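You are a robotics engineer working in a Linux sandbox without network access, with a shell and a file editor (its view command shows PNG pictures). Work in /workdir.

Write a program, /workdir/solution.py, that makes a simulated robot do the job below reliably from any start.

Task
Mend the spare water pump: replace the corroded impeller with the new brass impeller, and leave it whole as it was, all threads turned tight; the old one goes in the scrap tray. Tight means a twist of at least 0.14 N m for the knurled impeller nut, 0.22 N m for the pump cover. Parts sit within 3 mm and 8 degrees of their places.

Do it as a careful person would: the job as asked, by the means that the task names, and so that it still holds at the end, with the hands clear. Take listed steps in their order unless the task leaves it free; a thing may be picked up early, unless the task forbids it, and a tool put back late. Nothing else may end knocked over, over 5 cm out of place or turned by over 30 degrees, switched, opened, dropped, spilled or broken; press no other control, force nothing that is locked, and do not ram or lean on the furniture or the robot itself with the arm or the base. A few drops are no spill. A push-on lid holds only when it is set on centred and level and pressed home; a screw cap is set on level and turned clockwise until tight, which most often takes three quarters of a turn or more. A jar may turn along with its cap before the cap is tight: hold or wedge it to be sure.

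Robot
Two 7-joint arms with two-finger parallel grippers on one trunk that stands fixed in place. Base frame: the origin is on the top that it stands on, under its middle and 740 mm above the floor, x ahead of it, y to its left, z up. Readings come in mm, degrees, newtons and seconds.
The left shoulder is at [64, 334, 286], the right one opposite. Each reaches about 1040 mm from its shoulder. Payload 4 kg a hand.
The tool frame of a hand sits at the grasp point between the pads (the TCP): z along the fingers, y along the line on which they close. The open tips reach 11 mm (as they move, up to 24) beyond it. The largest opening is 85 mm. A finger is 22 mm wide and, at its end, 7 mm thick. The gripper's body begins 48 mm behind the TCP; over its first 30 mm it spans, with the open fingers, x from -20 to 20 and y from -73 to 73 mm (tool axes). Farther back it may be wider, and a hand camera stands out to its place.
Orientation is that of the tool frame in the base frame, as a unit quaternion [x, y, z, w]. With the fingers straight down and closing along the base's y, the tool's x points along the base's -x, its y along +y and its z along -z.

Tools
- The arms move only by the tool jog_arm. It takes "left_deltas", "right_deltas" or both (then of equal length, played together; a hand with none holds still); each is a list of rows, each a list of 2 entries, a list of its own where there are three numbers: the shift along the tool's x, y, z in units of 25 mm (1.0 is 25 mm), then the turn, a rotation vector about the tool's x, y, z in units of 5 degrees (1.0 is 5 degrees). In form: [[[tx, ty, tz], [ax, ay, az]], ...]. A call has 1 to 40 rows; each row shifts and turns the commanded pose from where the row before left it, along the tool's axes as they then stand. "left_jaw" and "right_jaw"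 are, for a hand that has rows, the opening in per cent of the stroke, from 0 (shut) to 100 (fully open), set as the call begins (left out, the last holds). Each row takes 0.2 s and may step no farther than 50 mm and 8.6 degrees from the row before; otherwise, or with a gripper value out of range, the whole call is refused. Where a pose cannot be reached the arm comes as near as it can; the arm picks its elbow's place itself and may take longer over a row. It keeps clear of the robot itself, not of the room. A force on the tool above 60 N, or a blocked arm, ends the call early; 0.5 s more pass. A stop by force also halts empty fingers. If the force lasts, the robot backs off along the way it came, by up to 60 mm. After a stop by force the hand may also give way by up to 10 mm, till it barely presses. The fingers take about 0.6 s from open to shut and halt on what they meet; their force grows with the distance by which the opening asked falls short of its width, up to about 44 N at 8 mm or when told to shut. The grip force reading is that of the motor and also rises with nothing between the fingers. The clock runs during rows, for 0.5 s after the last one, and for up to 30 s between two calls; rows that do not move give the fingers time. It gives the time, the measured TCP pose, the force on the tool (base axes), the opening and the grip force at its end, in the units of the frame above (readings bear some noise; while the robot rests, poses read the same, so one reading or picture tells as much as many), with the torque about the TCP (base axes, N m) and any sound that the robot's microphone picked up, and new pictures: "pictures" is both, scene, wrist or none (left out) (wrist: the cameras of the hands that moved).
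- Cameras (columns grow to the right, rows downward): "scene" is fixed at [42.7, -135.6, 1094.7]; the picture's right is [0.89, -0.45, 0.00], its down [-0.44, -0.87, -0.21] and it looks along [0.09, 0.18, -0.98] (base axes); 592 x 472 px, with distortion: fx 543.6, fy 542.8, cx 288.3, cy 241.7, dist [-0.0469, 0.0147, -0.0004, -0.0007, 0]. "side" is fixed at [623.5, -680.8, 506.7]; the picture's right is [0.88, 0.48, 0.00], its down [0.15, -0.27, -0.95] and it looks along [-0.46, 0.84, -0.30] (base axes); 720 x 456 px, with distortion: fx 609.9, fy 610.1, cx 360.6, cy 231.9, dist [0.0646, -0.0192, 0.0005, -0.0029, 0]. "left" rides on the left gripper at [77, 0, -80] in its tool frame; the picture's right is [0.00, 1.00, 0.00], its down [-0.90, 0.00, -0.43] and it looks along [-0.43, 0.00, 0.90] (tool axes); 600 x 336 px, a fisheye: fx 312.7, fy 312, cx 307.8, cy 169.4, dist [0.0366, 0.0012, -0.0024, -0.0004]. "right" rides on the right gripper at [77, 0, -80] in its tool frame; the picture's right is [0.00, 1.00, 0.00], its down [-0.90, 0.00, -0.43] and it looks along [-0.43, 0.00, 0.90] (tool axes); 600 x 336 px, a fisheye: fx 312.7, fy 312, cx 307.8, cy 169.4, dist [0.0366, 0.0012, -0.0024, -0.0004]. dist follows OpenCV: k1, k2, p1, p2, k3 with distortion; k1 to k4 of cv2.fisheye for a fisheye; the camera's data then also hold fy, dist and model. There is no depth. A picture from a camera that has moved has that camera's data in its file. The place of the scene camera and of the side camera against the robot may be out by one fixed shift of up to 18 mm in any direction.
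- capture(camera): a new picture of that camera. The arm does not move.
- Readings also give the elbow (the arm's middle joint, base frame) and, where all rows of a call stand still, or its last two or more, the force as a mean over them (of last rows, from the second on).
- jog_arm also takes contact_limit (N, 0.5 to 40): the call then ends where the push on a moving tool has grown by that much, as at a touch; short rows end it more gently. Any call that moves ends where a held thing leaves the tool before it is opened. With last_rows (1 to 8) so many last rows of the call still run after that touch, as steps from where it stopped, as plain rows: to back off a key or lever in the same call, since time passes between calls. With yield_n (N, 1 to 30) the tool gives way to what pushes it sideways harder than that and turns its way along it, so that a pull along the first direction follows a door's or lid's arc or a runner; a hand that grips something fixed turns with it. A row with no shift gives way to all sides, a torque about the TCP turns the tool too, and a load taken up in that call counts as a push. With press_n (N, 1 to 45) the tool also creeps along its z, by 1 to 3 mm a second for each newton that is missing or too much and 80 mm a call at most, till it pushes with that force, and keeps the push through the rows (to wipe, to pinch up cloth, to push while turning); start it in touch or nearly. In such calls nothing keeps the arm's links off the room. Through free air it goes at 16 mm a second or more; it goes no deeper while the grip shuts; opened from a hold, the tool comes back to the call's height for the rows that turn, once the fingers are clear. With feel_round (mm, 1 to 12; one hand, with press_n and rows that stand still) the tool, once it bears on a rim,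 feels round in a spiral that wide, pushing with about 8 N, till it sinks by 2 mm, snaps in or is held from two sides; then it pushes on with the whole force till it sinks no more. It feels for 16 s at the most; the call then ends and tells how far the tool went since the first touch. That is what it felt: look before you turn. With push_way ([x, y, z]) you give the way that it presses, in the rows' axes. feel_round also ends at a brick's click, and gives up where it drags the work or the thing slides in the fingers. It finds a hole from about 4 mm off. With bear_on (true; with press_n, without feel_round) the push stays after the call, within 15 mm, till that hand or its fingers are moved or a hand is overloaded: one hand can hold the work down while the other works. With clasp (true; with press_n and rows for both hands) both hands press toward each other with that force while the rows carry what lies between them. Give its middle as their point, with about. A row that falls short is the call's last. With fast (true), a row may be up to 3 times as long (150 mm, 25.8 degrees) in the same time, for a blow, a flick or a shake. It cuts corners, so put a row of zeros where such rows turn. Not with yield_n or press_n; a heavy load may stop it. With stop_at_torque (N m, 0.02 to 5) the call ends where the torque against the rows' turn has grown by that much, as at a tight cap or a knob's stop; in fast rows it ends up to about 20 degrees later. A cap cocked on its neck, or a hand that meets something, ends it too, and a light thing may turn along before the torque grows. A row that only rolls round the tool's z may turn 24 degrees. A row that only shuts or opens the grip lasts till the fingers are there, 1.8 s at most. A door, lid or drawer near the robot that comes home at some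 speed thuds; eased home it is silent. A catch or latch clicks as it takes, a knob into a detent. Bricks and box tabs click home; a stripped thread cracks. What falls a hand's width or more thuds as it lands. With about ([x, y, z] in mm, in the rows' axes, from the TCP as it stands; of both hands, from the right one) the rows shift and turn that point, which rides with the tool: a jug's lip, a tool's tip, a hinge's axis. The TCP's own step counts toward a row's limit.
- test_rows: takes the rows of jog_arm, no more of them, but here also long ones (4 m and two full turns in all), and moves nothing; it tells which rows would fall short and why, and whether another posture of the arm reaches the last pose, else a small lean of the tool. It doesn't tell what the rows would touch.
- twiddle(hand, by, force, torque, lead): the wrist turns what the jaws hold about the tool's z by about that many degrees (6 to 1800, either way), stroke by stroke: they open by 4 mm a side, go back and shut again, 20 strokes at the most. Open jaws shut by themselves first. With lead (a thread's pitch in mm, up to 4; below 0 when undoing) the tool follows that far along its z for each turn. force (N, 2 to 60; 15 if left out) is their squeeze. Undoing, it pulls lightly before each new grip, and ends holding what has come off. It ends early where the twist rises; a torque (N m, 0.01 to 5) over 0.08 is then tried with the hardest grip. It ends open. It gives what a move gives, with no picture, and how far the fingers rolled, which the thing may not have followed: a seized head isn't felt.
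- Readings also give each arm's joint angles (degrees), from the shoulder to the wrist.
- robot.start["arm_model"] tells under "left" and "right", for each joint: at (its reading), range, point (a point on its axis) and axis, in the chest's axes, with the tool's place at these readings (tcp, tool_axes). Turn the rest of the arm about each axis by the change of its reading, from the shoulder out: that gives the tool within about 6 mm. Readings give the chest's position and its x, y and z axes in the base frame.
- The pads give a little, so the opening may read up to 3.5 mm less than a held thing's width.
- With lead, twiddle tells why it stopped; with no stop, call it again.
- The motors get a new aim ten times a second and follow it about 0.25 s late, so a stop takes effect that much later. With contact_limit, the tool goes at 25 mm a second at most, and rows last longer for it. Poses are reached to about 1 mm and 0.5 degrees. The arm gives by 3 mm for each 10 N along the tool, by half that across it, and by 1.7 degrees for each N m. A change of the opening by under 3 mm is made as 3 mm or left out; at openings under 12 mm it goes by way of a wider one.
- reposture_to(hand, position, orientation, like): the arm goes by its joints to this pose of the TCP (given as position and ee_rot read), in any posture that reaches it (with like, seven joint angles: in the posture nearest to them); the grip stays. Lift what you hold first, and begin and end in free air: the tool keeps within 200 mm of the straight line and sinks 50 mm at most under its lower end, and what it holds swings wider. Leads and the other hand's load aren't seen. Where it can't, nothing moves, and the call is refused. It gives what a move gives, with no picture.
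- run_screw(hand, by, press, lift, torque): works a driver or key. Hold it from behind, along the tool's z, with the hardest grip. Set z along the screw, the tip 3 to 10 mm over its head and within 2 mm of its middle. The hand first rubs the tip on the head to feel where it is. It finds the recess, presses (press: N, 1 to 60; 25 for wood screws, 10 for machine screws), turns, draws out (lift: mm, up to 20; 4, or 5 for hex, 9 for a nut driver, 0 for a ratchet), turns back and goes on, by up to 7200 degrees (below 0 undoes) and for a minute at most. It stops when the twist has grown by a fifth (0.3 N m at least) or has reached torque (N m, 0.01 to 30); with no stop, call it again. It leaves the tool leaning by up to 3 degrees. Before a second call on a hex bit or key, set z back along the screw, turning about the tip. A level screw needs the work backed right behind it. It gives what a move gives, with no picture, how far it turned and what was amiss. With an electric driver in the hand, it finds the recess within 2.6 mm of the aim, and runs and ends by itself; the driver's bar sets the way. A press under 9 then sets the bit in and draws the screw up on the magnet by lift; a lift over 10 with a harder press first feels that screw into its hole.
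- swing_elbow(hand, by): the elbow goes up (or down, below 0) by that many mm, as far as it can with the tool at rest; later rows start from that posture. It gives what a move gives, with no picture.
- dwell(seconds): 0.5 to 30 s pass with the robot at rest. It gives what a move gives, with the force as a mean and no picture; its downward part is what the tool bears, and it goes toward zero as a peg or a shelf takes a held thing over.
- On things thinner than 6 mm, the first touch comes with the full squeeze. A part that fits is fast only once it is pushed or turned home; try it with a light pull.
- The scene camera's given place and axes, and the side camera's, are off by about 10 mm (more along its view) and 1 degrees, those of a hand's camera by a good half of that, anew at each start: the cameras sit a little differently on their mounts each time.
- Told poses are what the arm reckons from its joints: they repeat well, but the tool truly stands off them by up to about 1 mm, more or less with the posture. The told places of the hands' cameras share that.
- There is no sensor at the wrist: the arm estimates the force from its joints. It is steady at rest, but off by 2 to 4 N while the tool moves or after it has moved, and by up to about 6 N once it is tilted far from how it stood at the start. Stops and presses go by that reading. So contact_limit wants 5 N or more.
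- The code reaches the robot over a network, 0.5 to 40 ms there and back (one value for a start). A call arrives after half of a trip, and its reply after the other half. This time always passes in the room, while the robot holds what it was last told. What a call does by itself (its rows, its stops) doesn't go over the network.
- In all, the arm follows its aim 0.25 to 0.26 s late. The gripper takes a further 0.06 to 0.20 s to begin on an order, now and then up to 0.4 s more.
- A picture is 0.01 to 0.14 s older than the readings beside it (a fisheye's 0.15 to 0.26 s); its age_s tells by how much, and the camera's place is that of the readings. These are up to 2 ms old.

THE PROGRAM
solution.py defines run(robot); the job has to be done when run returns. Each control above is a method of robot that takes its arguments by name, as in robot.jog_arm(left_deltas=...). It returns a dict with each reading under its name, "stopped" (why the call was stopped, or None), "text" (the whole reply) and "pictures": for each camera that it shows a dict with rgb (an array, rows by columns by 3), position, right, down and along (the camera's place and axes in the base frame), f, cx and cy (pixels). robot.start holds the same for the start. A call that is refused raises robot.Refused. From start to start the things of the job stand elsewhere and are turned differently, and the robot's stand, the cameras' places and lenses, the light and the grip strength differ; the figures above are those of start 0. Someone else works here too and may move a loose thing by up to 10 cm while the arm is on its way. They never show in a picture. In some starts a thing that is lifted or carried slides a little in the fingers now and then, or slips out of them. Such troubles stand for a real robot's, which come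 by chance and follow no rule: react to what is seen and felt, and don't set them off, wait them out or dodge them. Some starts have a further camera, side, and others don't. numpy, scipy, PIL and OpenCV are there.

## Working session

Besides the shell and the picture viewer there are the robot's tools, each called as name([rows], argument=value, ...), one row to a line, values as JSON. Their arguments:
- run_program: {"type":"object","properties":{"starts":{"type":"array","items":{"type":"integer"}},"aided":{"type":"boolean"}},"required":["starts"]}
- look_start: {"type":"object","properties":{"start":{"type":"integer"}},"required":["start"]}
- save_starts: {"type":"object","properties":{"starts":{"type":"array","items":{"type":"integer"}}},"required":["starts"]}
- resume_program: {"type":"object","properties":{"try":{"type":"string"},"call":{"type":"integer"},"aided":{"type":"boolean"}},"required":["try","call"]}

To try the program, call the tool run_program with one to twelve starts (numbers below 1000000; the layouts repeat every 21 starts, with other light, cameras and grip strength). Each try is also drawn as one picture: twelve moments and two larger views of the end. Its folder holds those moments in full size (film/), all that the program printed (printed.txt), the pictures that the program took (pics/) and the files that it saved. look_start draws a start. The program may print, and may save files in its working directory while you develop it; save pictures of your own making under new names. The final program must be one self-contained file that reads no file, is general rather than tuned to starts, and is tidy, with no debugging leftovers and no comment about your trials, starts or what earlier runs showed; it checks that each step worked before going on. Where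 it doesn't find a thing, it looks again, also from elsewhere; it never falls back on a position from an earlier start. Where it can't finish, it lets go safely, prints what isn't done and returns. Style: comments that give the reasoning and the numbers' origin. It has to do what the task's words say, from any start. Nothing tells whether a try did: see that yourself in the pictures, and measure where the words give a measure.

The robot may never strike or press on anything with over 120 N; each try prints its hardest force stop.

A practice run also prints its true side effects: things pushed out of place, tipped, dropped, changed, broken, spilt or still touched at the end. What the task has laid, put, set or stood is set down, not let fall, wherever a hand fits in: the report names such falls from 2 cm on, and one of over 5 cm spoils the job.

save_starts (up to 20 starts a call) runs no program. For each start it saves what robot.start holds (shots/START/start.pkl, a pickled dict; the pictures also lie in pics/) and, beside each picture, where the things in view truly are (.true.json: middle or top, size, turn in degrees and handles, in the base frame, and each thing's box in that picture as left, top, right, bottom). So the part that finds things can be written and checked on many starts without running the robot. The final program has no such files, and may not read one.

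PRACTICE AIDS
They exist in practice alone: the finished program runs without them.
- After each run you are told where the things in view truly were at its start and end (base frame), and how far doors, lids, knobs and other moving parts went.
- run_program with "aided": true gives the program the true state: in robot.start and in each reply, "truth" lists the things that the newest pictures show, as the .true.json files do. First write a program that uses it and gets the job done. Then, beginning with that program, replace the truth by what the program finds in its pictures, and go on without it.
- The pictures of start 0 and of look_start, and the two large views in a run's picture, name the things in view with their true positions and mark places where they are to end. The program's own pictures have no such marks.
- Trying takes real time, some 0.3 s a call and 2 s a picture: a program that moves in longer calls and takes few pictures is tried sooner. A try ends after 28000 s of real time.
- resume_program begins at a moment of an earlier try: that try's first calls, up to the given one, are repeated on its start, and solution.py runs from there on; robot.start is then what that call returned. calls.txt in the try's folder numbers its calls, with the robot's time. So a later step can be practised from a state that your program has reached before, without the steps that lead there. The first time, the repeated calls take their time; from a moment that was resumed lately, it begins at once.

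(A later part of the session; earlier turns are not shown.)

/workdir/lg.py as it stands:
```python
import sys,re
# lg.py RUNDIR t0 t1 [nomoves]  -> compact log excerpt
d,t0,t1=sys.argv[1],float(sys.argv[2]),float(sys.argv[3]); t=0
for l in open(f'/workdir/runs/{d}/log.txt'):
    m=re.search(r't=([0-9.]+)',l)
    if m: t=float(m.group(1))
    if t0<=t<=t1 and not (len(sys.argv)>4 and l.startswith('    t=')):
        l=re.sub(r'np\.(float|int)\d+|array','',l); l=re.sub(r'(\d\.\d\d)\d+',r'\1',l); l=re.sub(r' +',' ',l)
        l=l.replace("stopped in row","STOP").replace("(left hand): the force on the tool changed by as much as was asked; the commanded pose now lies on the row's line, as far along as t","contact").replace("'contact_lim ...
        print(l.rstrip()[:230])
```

```bash
cd /workdir; grep -h REACH runs/034_*/log.txt | cut -c60-260; python3 lg.py 034_start4 95 260 | grep -v "None tests\|LOOK\|REACH\|FIT" | cut -c1-165 | head -90
```

```text
arm can: row 7 (row 7: the arm would meet the other arm; short by 5.0 mm and 1.0 degrees)
arm can: row 3 (row 3: the arm would meet the other arm; short by 37.0 mm and 7.0 degrees)
arm can: row 3 (row 3: the arm would meet the other arm; short by 37.0 mm and 7.0 degrees)
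arm can: row 3 (row 3: the arm would meet the other arm; short by 37.0 mm and 7.0 degrees)
 t=96.7 n=9 p=[ 281.1 -269.2 77. ] d=[ 0.1 0.1 -0.4] yaw=104 lean=38 F=[-0.6, 0.0, -0.9] Tz=-0.03 w=22.2 g=42.6
 t=100.3 n=16 {cl: 7} p=[ 288.8 -301.3 37.3] d=[-1.8 5.5 9.5] yaw=104 lean=38 F=[-1.9, 0.2, 0.9] Tz=0.07 w=22.2 g=43.4 STOP 16 contact
 t=101.4 n=3 {cl: 7} p=[ 290.1 -302.2 37.2] d=[-0.5 4.6 9.4] yaw=104 lean=38 F=[-1.3, -0.6, 1.5] Tz=0.16 w=22.2 g=42.9 STOP 3 contacth
 t=102.4 n=3 {cl: 7} p=[ 289.6 -300.6 37.3] d=[-1. 6.2 9.5] yaw=104 lean=38 F=[-0.5, 0.2, 1.7] Tz=0.1 w=21.8 g=42.6 STOP 2 contacth
 t=103.4 n=3 {cl: 7} p=[ 289.3 -301.5 37.2] d=[-1.3 5.3 9.4] yaw=104 lean=38 F=[-1.5, 0.9, 1.6] Tz=0.11 w=21.8 g=43.1 STOP 3 contacth
 t=104.3 n=1 {jaw: 42.70} p=[ 289.8 -300.9 36.1] d=[ 0.9 -0.5 -0.2] yaw=104 lean=38 F=[-1.0, -0.3, 1.7] Tz=0.17 w=36.3 g=0.1
 t=105.2 n=2 p=[ 281.8 -269. 77.1] d=[ 0.8 0.3 -0.3] yaw=104 lean=38 F=[-1.4, -0.2, -0.1] Tz=0.08 w=36.3 g=0.1
>> spot:brass impeller t=105
 t=106.0 n=1 p=[ 281.8 -269.4 76.7] d=[ 0.8 -0.1 -0.7] yaw=104 lean=38 F=[-2.0, -0.4, 0.2] Tz=0.15 w=36.3 g=0.2
 PART True [ 292.4 -311.4] g0 tilt 0 yaw 55 False true (([ 292., -312., 12.]), 37.0, 0) cpu 0.2
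 t=110.3 n=16 p=[ 21.3 -199.7 238. ] d=[ 0. -0. 0.3] yaw=64 F=[0.3, -1.2, -0.8] Tz=0.01 w=36.3 g=0.1
> pick:brass impeller t=110
 ROUTE [ 292.4 -311.4] slant -38 (-38, 22.3, 4, (([ 316.6, -277.5, 77.4]), (54.52), 38)) tests 1
 t=111.1 n=1 {jaw: 42.70} p=[ 21.7 -199.9 237.1] d=[ 0.4 -0.2 -0.6] yaw=64 F=[0.2, -0.5, -1.3] Tz=-0.01 w=36.3 g=0.0
 t=114.2 n=13 p=[ 316.6 -277.4 76.5] d=[-0. 0.1 -0.9] yaw=55 lean=38 F=[-0.6, -0.6, -1.5] Tz=0.17 w=36.3 g=0.1
>> spot:brass impeller t=114
 t=114.9 n=1 p=[ 316.8 -277.1 76.8] d=[ 0.2 0.4 -0.6] yaw=55 lean=38 F=[-0.9, -0.1, -1.2] Tz=0.18 w=36.3 g=0.1
 PART True [ 292.9 -312.6] g0 tilt 0 yaw 60 False true (([ 292., -312., 12.]), 37.0, 0) cpu 0.2
 t=115.8 n=1 p=[ 313.6 -276.4 76.7] d=[-0.2 0.1 -0.7] yaw=60 lean=38 F=[-0.7, -1.5, -0.7] Tz=0.09 w=36.3 g=0.2
 t=118.9 n=13 {cl: 7} p=[ 298. -304.2 37.4] d=[-0.1 -0.5 0.2] yaw=60 lean=38 F=[0.5, 0.1, 0.0] Tz=0.01 w=36.3 g=0.1
 t=120.0 n=1 {jaw: 0} p=[ 298.2 -303.2 37.3] d=[0.1 0.5 0.1] yaw=60 lean=38 F=[0.5, -0.7, -0.3] Tz=-0.02 w=22.2 g=43.0
> lay_aside:brass impeller t=120
 ROUTE [ 301.3 -299.7] slant -38 (-38, 22.3, 5, (([ 290.5, -259.4, 77.4]), (104.99), 38)) tests 1
 t=122.2 n=5 p=[ 338.7 -246.8 125.3] d=[0.5 0.4 0.3] yaw=55 lean=38 F=[0.5, -0.2, -2.5] Tz=-0.05 w=22.2 g=42.8
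 t=124.9 n=10 p=[ 290. -259.1 77.1] d=[-0.5 0.3 -0.3] yaw=105 lean=38 F=[-0.5, -0.7, 0.8] Tz=0.0 w=22.2 g=42.8
 t=128.7 n=16 {cl: 7} p=[ 300.3 -293.5 36.9] d=[-0.2 3.4 9.1] yaw=105 lean=38 F=[1.1, -0.6, 1.0] Tz=-0.11 w=21.8 g=43.4 STOP 16 contact
 t=130.0 n=3 {cl: 7} p=[ 301.1 -297.6 36.8] d=[ 0.6 -0.7 9. ] yaw=105 lean=38 F=[-0.5, 0.0, 1.2] Tz=0.04 w=21.8 g=43.2 STOP 3 contacth
 t=131.3 n=2 {cl: 7} p=[ 302.5 -302.7 36.9] d=[ 2. -5.8 9.1] yaw=105 lean=38 F=[-2.2, -1.0, 0.6] Tz=0.07 w=21.8 g=42.7 STOP 2 contacth
 t=132.0 n=1 {cl: 7} p=[ 302.6 -304.2 36.9] d=[ 2.1 -7.3 9.1] yaw=105 lean=38 F=[-1.8, 0.0, 3.7] Tz=0.09 w=21.8 g=42.4
 !! lay_aside Blocked('the arm did not get where it was sent (out of reach)')
 t=139.2 n=32 p=[ 22.5 -198. 234.2] d=[ 1.2 1.7 -3.5] yaw=55 F=[1.7, 1.3, 0.8] Tz=0.06 w=21.8 g=42.9
> lay_aside:brass impeller t=139
 ROUTE [ 291.3 -309.7] slant -38 (-38, 22.3, 4, (([ 284.4, -268.5, 77.4]), (99.52), 38)) tests 1
 t=145.5 n=20 p=[ 284.5 -268.8 74.9] d=[ 0.1 -0.3 -2.5] yaw=100 lean=38 F=[-0.4, 0.4, -1.3] Tz=0.09 w=21.8 g=42.4
 t=148.0 n=16 {cl: 7} p=[ 287.2 -287.9 52. ] d=[-3.6 18.9 24.2] yaw=100 lean=38 F=[0.6, -1.0, -1.0] Tz=0.05 w=21.8 g=43.1 STOP 10 contact
 t=149.1 n=8 {cl: 7} p=[ 287.6 -288.6 51.6] d=[-3.2 18.2 23.8] yaw=100 lean=38 F=[0.5, -0.2, 2.2] Tz=-0.08 w=21.8 g=42.6 STOP 3 contacth
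 t=150.0 n=2 p=[ 283.7 -267.3 75.5] d=[-0.7 1.2 -1.9] yaw=100 lean=38 F=[-0.8, -1.2, -1.8] Tz=0.13 w=21.8 g=42.9
 ROUTE [ 301.3 -289.7] slant -38 (-38, 22.3, 5, (([ 297. , -295.7, 102.7]), (54.52), 0)) tests 1
 t=151.5 n=3 p=[ 278.2 -230.8 123.9] d=[-0. 1.1 -1.1] yaw=100 lean=38 F=[-1.5, -0.9, -0.8] Tz=0.12 w=21.8 g=43.1
 t=154.4 n=9 p=[ 296.9 -294.3 101.3] d=[-0.1 1.4 -1.4] yaw=55 F=[-2.5, -0.4, -1.9] Tz=-0.02 w=21.8 g=43.0
 t=158.1 n=16 {cl: 7} p=[ 297.1 -294.9 46. ] d=[0.1 0.8 6.3] yaw=55 F=[1.4, -0.2, 1.9] Tz=-0.02 w=21.8 g=42.8 STOP 16 contact
 t=159.3 n=2 {cl: 7} p=[ 297.1 -294.9 45.9] d=[0.1 0.8 6.2] yaw=55 F=[1.3, 0.4, 1.8] Tz=0.07 w=21.8 g=42.9 STOP 2 contacth
 t=160.2 n=1 {jaw: 42.70} p=[ 297.1 -294.9 45.8] d=[ 0.1 0.8 -0.1] yaw=55 F=[1.3, 0.0, 1.6] Tz=0.07 w=36.3 g=0.0
 t=161.1 n=2 p=[ 297. -294. 102.3] d=[ 0. 1.7 -0.4] yaw=55 F=[-0.9, -1.6, -0.9] Tz=0.05 w=36.3 g=0.1
>> spot:brass impeller t=161
 t=161.8 n=1 p=[ 296.9 -294.5 102.7] d=[-0.1 1.2 -0. ] yaw=55 F=[-0.7, -1.1, 0.2] Tz=0.07 w=36.3 g=0.0
 PART True [ 290.7 -307.8] g0 tilt 180 yaw 55 False true (([ 303., -287., 23.]), -56.0, 99) WRONG cpu 0.2
 t=167.4 n=18 p=[ 21.4 -199.6 238.5] d=[0.1 0.1 0.8] yaw=75 F=[0.7, -0.3, -0.3] Tz=-0.01 w=36.3 g=0.0
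> find_part:brass impeller t=167
 t=169.1 n=6 p=[ 209.6 -213.6 329.3] d=[-0.3 0.7 -0.7] yaw=75 F=[0.7, -1.4, 0.4] Tz=0.15 w=36.3 g=0.1
 t=169.8 n=1 p=[ 209.7 -213.5 329.8] d=[-0.2 0.8 -0.2] yaw=75 F=[1.3, -1.1, 0.0] Tz=0.09 w=36.3 g=0.0
 t=175.8 n=6 p=[ 21. -199.2 238. ] d=[-0.3 0.5 0.3] yaw=75 F=[-0.1, -1.4, 0.7] Tz=0.1 w=36.3 g=0.1
 t=177.5 n=6 p=[ 164.4 -250.9 329.8] d=[ 0. 0.1 -0.2] yaw=75 F=[-1.5, -0.6, 0.5] Tz=0.06 w=36.3 g=0.1
 t=178.2 n=1 p=[ 164.6 -250.5 329.7] d=[ 0.2 0.5 -0.3] yaw=75 F=[-1.3, -0.3, 0.6] Tz=-0.02 w=36.3 g=0.0
 t=184.2 n=6 p=[ 20.7 -198.7 237.9] d=[-0.6 1. 0.2] yaw=75 F=[-0.1, -0.8, -1.8] Tz=-0.05 w=36.3 g=0.1
 PART None [ 288.8 -308.1] g0 tilt 180 yaw 55 False true (([ 303., -287., 23.]), -56.0, 99) WRONG cpu 8.6
GYM invert brass impeller
> find_part:brass impeller t=184
 t=186.3 n=7 p=[ 220.3 -203.5 329.8] d=[-0. 0.1 -0.2] yaw=75 F=[-0.1, 0.0, 1.0] Tz=0.04 w=36.3 g=0.0
 t=187.0 n=1 p=[ 220.2 -203.5 329.9] d=[-0.1 0.1 -0.1] yaw=75 F=[-0.1, 0.3, 1.2] Tz=0.03 w=36.3 g=0.0
 t=193.3 n=7 p=[ 20.6 -199.1 237.7] d=[-0.7 0.6 -0. ] yaw=75 F=[-0.8, -3.1, -1.3] Tz=-0.01 w=36.3 g=0.1
 t=195.0 n=6 p=[ 172.6 -244.5 330.3] d=[-0.3 0.7 0.3] yaw=75 F=[0.4, 1.0, -0.3] Tz=0.04 w=36.3 g=0.0
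 t=195.8 n=1 p=[ 172.3 -244.4 330.5] d=[-0.6 0.8 0.5] yaw=75 F=[1.1, 0.1, 0.6] Tz=0.09 w=36.3 g=0.0
 t=201.9 n=6 p=[ 20.9 -200.1 237.8] d=[-0.4 -0.4 0.1] yaw=75 F=[1.2, 0.5, 1.8] Tz=0.1 w=36.3 g=0.1
 PART None [ 289.5 -307.9] g0 tilt 180 yaw 55 False true (([ 303., -287., 23.]), -56.0, 99) WRONG cpu 8.8
GYM right brass impeller
> pick:brass impeller t=202
 ROUTE [ 303. -287.] slant 142 (-142, 52, 4, (([ 270.4, -263.8, 72.2]), (-35.47), -38)) tests 4
 t=203.1 n=1 {jaw: 77.64} p=[ 21. -199.9 237.8] d=[-0.3 -0.2 0.1] yaw=75 F=[1.4, 0.0, 1.2] Tz=0.11 w=66.3 g=0.0
 t=205.5 n=16 p=[ 88.5 -212.8 224.6] d=[-181.9 51. 152.4] yaw=-35 lean=-38 F=[-1.4, -0.3, 1.2] Tz=0.07 w=66.3 g=0.1
 !! pick Blocked('the arm did not get where it was sent (out of reach)')
 t=207.8 n=9 p=[ 20.6 -199.1 223.6] d=[-0.7 0.6 -0.4] yaw=-15 F=[0.3, -1.2, -0.8] Tz=-0.06 w=66.3 g=0.0
> pick:brass impeller t=208
 ROUTE [ 303. -287.] slant 142 (-142, 52, 4, (([ 270.4, -263.8, 72.2]), (-35.47), -38)) tests 3
 t=208.6 n=1 {jaw: 77.64} p=[ 21. -199.1 223.7] d=[-0.3 0.6 -0.3] yaw=-15 F=[0.1, -1.1, -1.0] Tz=-0.06 w=66.3 g=0.0
 t=209.7 n=11 p=[ 93.1 -213.1 223.7] d=[-177.3 50.7 151.5] yaw=-35 lean=-38 F=[-0.3, -1.5, -0.7] Tz=-0.05 w=66.3 g=0.1
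 !! pick Blocked('the arm did not get where it was sent (out of reach)')
 t=211.8 n=8 p=[ 21.1 -199.2 224.6] d=[-0.2 0.5 0.6] yaw=-15 F=[0.7, -0.6, 0.0] Tz=-0.03 w=66.3 g=0.1
> pick:brass impeller t=212
 ROUTE [ 303. -287.] slant 142 (-142, 52, 4, (([ 270.4, -263.8, 72.2]), (-35.47), -38)) tests 3
 t=212.6 n=1 {jaw: 77.64} p=[ 21.2 -199.2 224.4] d=[-0.1 0.5 0.4] yaw=-15 F=[0.5, -0.6, 0.1] Tz=-0.02 w=66.3 g=0.0
 t=213.7 n=11 p=[ 92.3 -212.8 223.9] d=[-178.1 51. 151.7] yaw=-35 lean=-38 F=[-0.8, 0.9, 1.0] Tz=-0.04 w=66.3 g=0.1
 !! pick Blocked('the arm did not get where it was sent (out of reach)')
 t=216.0 n=9 p=[ 21.9 -199. 223.4] d=[ 0.6 0.7 -0.6] yaw=-15 F=[0.4, -0.8, -0.5] Tz=-0.03 w=66.3 g=0.1
> pick:brass impeller t=216
 ROUTE [ 303. -287.] slant 142 (-142, 52, 4, (([ 270.4, -263.8, 72.2]), (-35.47), -38)) tests 3
 t=216.8 n=1 {jaw: 77.64} p=[ 22.2 -199.1 223.7] d=[ 0.9 0.6 -0.3] yaw=-15 F=[0.2, -1.0, -0.2] Tz=-0.04 w=66.3 g=0.2
 t=217.9 n=11 p=[ 92.7 -212.6 224.8] d=[-177.7 51.2 152.6] yaw=-35 lean=-38 F=[-1.6, -0.7, 2.1] Tz=0.07 w=66.3 g=0.1
 !! pick Blocked('the arm did not get where it was sent (out of reach)')
 t=220.2 n=9 p=[ 20.3 -199.8 223. ] d=[-1. -0.1 -1. ] yaw=-15 F=[0.1, -1.0, -1.4] Tz=0.02 w=66.3 g=0.0
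```

View /workdir/runs/034_start4/film.png

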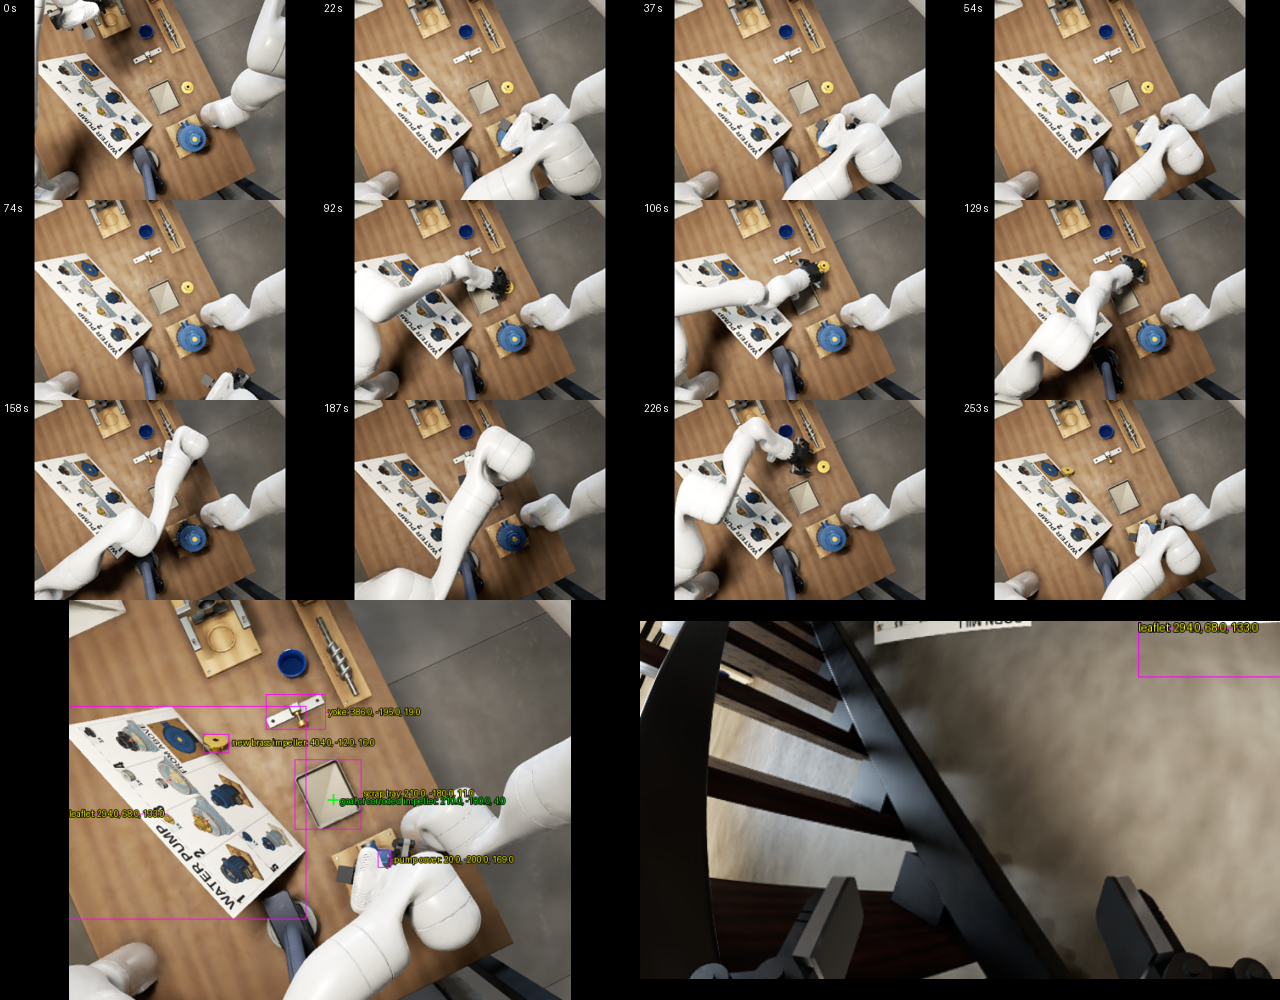

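```bash
cd /workdir && wc -l src/*.py && cat src/head.py
```

```text
  249 src/arm.py
   65 src/arm0.py
  133 src/head.py
   83 src/hook.py
  603 src/job.py
   30 src/look.py
   18 src/reach.py
  282 src/see.py
 1463 total
"""Mends the spare water pump: the corroded impeller comes out and the brass one goes in.

The pump comes apart from the top: screw cover, diffuser ring, knurled nut, impeller. The left arm
does all the work and lays the parts on bare table; the right arm is folded out of its way. Parts
are found by their round edges in the left hand's camera, which is first calibrated on the cover.

Lengths are in mm and angles in degrees, in the base frame, whose z = 0 is the table top. A pose of
the hand is (place of the TCP, yaw, lean): yaw is the bearing of its camera side, counted on past
a full turn, and lean tips its body toward that side.
"""
from contextlib import suppress
from dataclasses import dataclass, field
from itertools import groupby, islice, product
from typing import Callable

import cv2
import numpy as np
from scipy import ndimage
from scipy.optimize import least_squares
from scipy.spatial.transform import Rotation

HIGH = 240        # TCP height at which the fingers clear the closed pump (198) by 18
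LOW = 125         # the same for what lies on the table: the cover (58) and a part hanging under the TCP (49)
SURVEY = 330      # from here the camera takes in some 400 to each side, at about 1.3 mm a pixel
LEAN = 38         # any more, and the camera would touch the table
TRIES = 12        # standing a part up again takes up to four
STILL = [[0, 0, 0], [0, 0, 0]]
LEVEL, UP = np.eye(3)[:2], np.eye(3)[2]


class Trouble(Exception):
    """The step cannot be done."""


class Slip(Trouble):
    """The part has left the fingers."""


class Blocked(Trouble):
    """The arm did not get where it was sent."""


@dataclass(eq=False)
class Part:
    """A part of the pump: how it is made, and how it is believed to lie. Heights are over its foot."""
    name: str
    body: tuple           # a disc and a hub on it: radius and height of the one, radius and top of the other
    edges: list           # round edges seen from above, as (radius, height); the first lies in the top face
    under: list           # the same from below
    patch: tuple          # a ring of even colour: height, inner and outer radius
    colour: Callable      # tests the logs of that ring's red, green and blue (white is 5.6)
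    grip: float           # height of the TCP when it is held by its hub
    width: float          # across the flats of the hub
    rim: tuple            # the other place to hold it: height, distance from its axis, width
    seat: float           # height of its foot over the table when it is home in the pump
    turns: float = 0.0    # thread: turns from its start to tight
    pitch: float = 0.0
    tight: float = 0.0    # N m, from the task
    square: float = 0.0   # side of the square hole, if it has one
    in_pump: bool = True
    loose: bool = False   # off its thread
    place: np.ndarray = None  # of its middle, outside the pump
    ground: float = 0.0   # height of what it lies on there
    axis: np.ndarray = field(default_factory=UP.copy)  # from its foot to its top
    yaw: float = 0.0      # a yaw of the hand at which the pads meet flats; on its side, that of its axis
    seat_yaw: float = 0.0

    @property
    def radius(self):
        return self.body[0]

    @property
    def top(self):
        return self.body[3]

    @property
    def on_side(self):
        return abs(self.axis[2]) < 0.9

    @property
    def standoff(self):
        """From so far back along the fingers, they are clear of it however it lies, and it is in full view."""
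        return self.radius + 25

    def height(self, axis):
        """How high its middle is over the ground when its axis points that way."""
        disc, rim, hub, top = self.body
        return max(radius * np.hypot(*axis[:2]) + (top / 2 - height) * axis[2]
                   for radius, height in ((disc, 0), (disc, rim), (hub, top)))

    def postures(self):
        """The ways its axis can point at rest: up, down, or as it lies on the edges of disc and hub."""
        disc, rim, hub, top = self.body
        droop = np.arctan2(disc - hub, top - rim)
        return [UP, -UP] + [np.r_[np.cos(droop) * bearing(heading), -np.sin(droop)] for heading in range(0, 360, 15)]


def pump_parts():
    """The sizes are those of this make of pump, measured with the jaws, by touch and in pictures.
    Each grip leaves the fingertips 2 or 3 over whatever lies under the gripped step."""
    impeller = dict(body=(26, 6, 12, 24), edges=[(5.7, 24), (26, 2)], under=[(26, 0), (5.7, 0)], patch=(5, 15, 24),
                    grip=35.5, width=22.3, rim=(3, 0, 52), seat=128, square=11)
    return (
        Part("pump cover", (47.5, 20, 20, 58), [(8.5, 58), (20, 57), (47.5, 20)], [(47.5, 0), (22, 17)], (20, 30, 44),
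             lambda r, g, b: b > r + 0.05,  # blue, however pale under glare
             grip=49, width=54.7, rim=(4, 45.5, 4), seat=140, turns=2, pitch=2.2, tight=0.22),
        Part("diffuser ring", (35, 6, 21, 30), [(15, 30), (21, 30), (35, 2)], [(35, 0), (15, 0)], (5, 24, 33),
             lambda r, g, b: (abs(r - b) < 0.4) & (g < 4.8),  # black
             grip=36, width=41.9, rim=(3, 0, 70), seat=140),
        Part("impeller nut", (11, 0, 11, 14), [(11, 14), (3, 14)], [(11, 0), (3, 0)], (14, 5, 9),
             lambda r, g, b: (abs(r - b) < 0.4) & (g > 3.8),  # steel
             grip=26.5, width=20.5, rim=(7, 0, 20.5), seat=152, turns=6.5, pitch=1.0, tight=0.14),
        Part("corroded impeller", **impeller,
             colour=lambda r, g, b: (g > r + 0.05) & (g > b) & (g < 5.3)),  # verdigris
        Part("brass impeller", **impeller, in_pump=False,
             colour=lambda r, g, b: (r > g - 0.05) & ((r > b + 0.6) | (r > 5.1))))  # yellow, or white under glare


def wrap(angle, period=360.0):
    return (angle + period / 2) % period - period / 2


def bearing(angle):
    return np.array([np.cos(np.radians(angle)), np.sin(np.radians(angle))])


def apart(a, b):
    """Distance in the plane of the table."""
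    return np.linalg.norm(np.asarray(a)[..., :2] - np.asarray(b)[..., :2], axis=-1)


# ---------------------------------------------------------------------------------------- seeing
```

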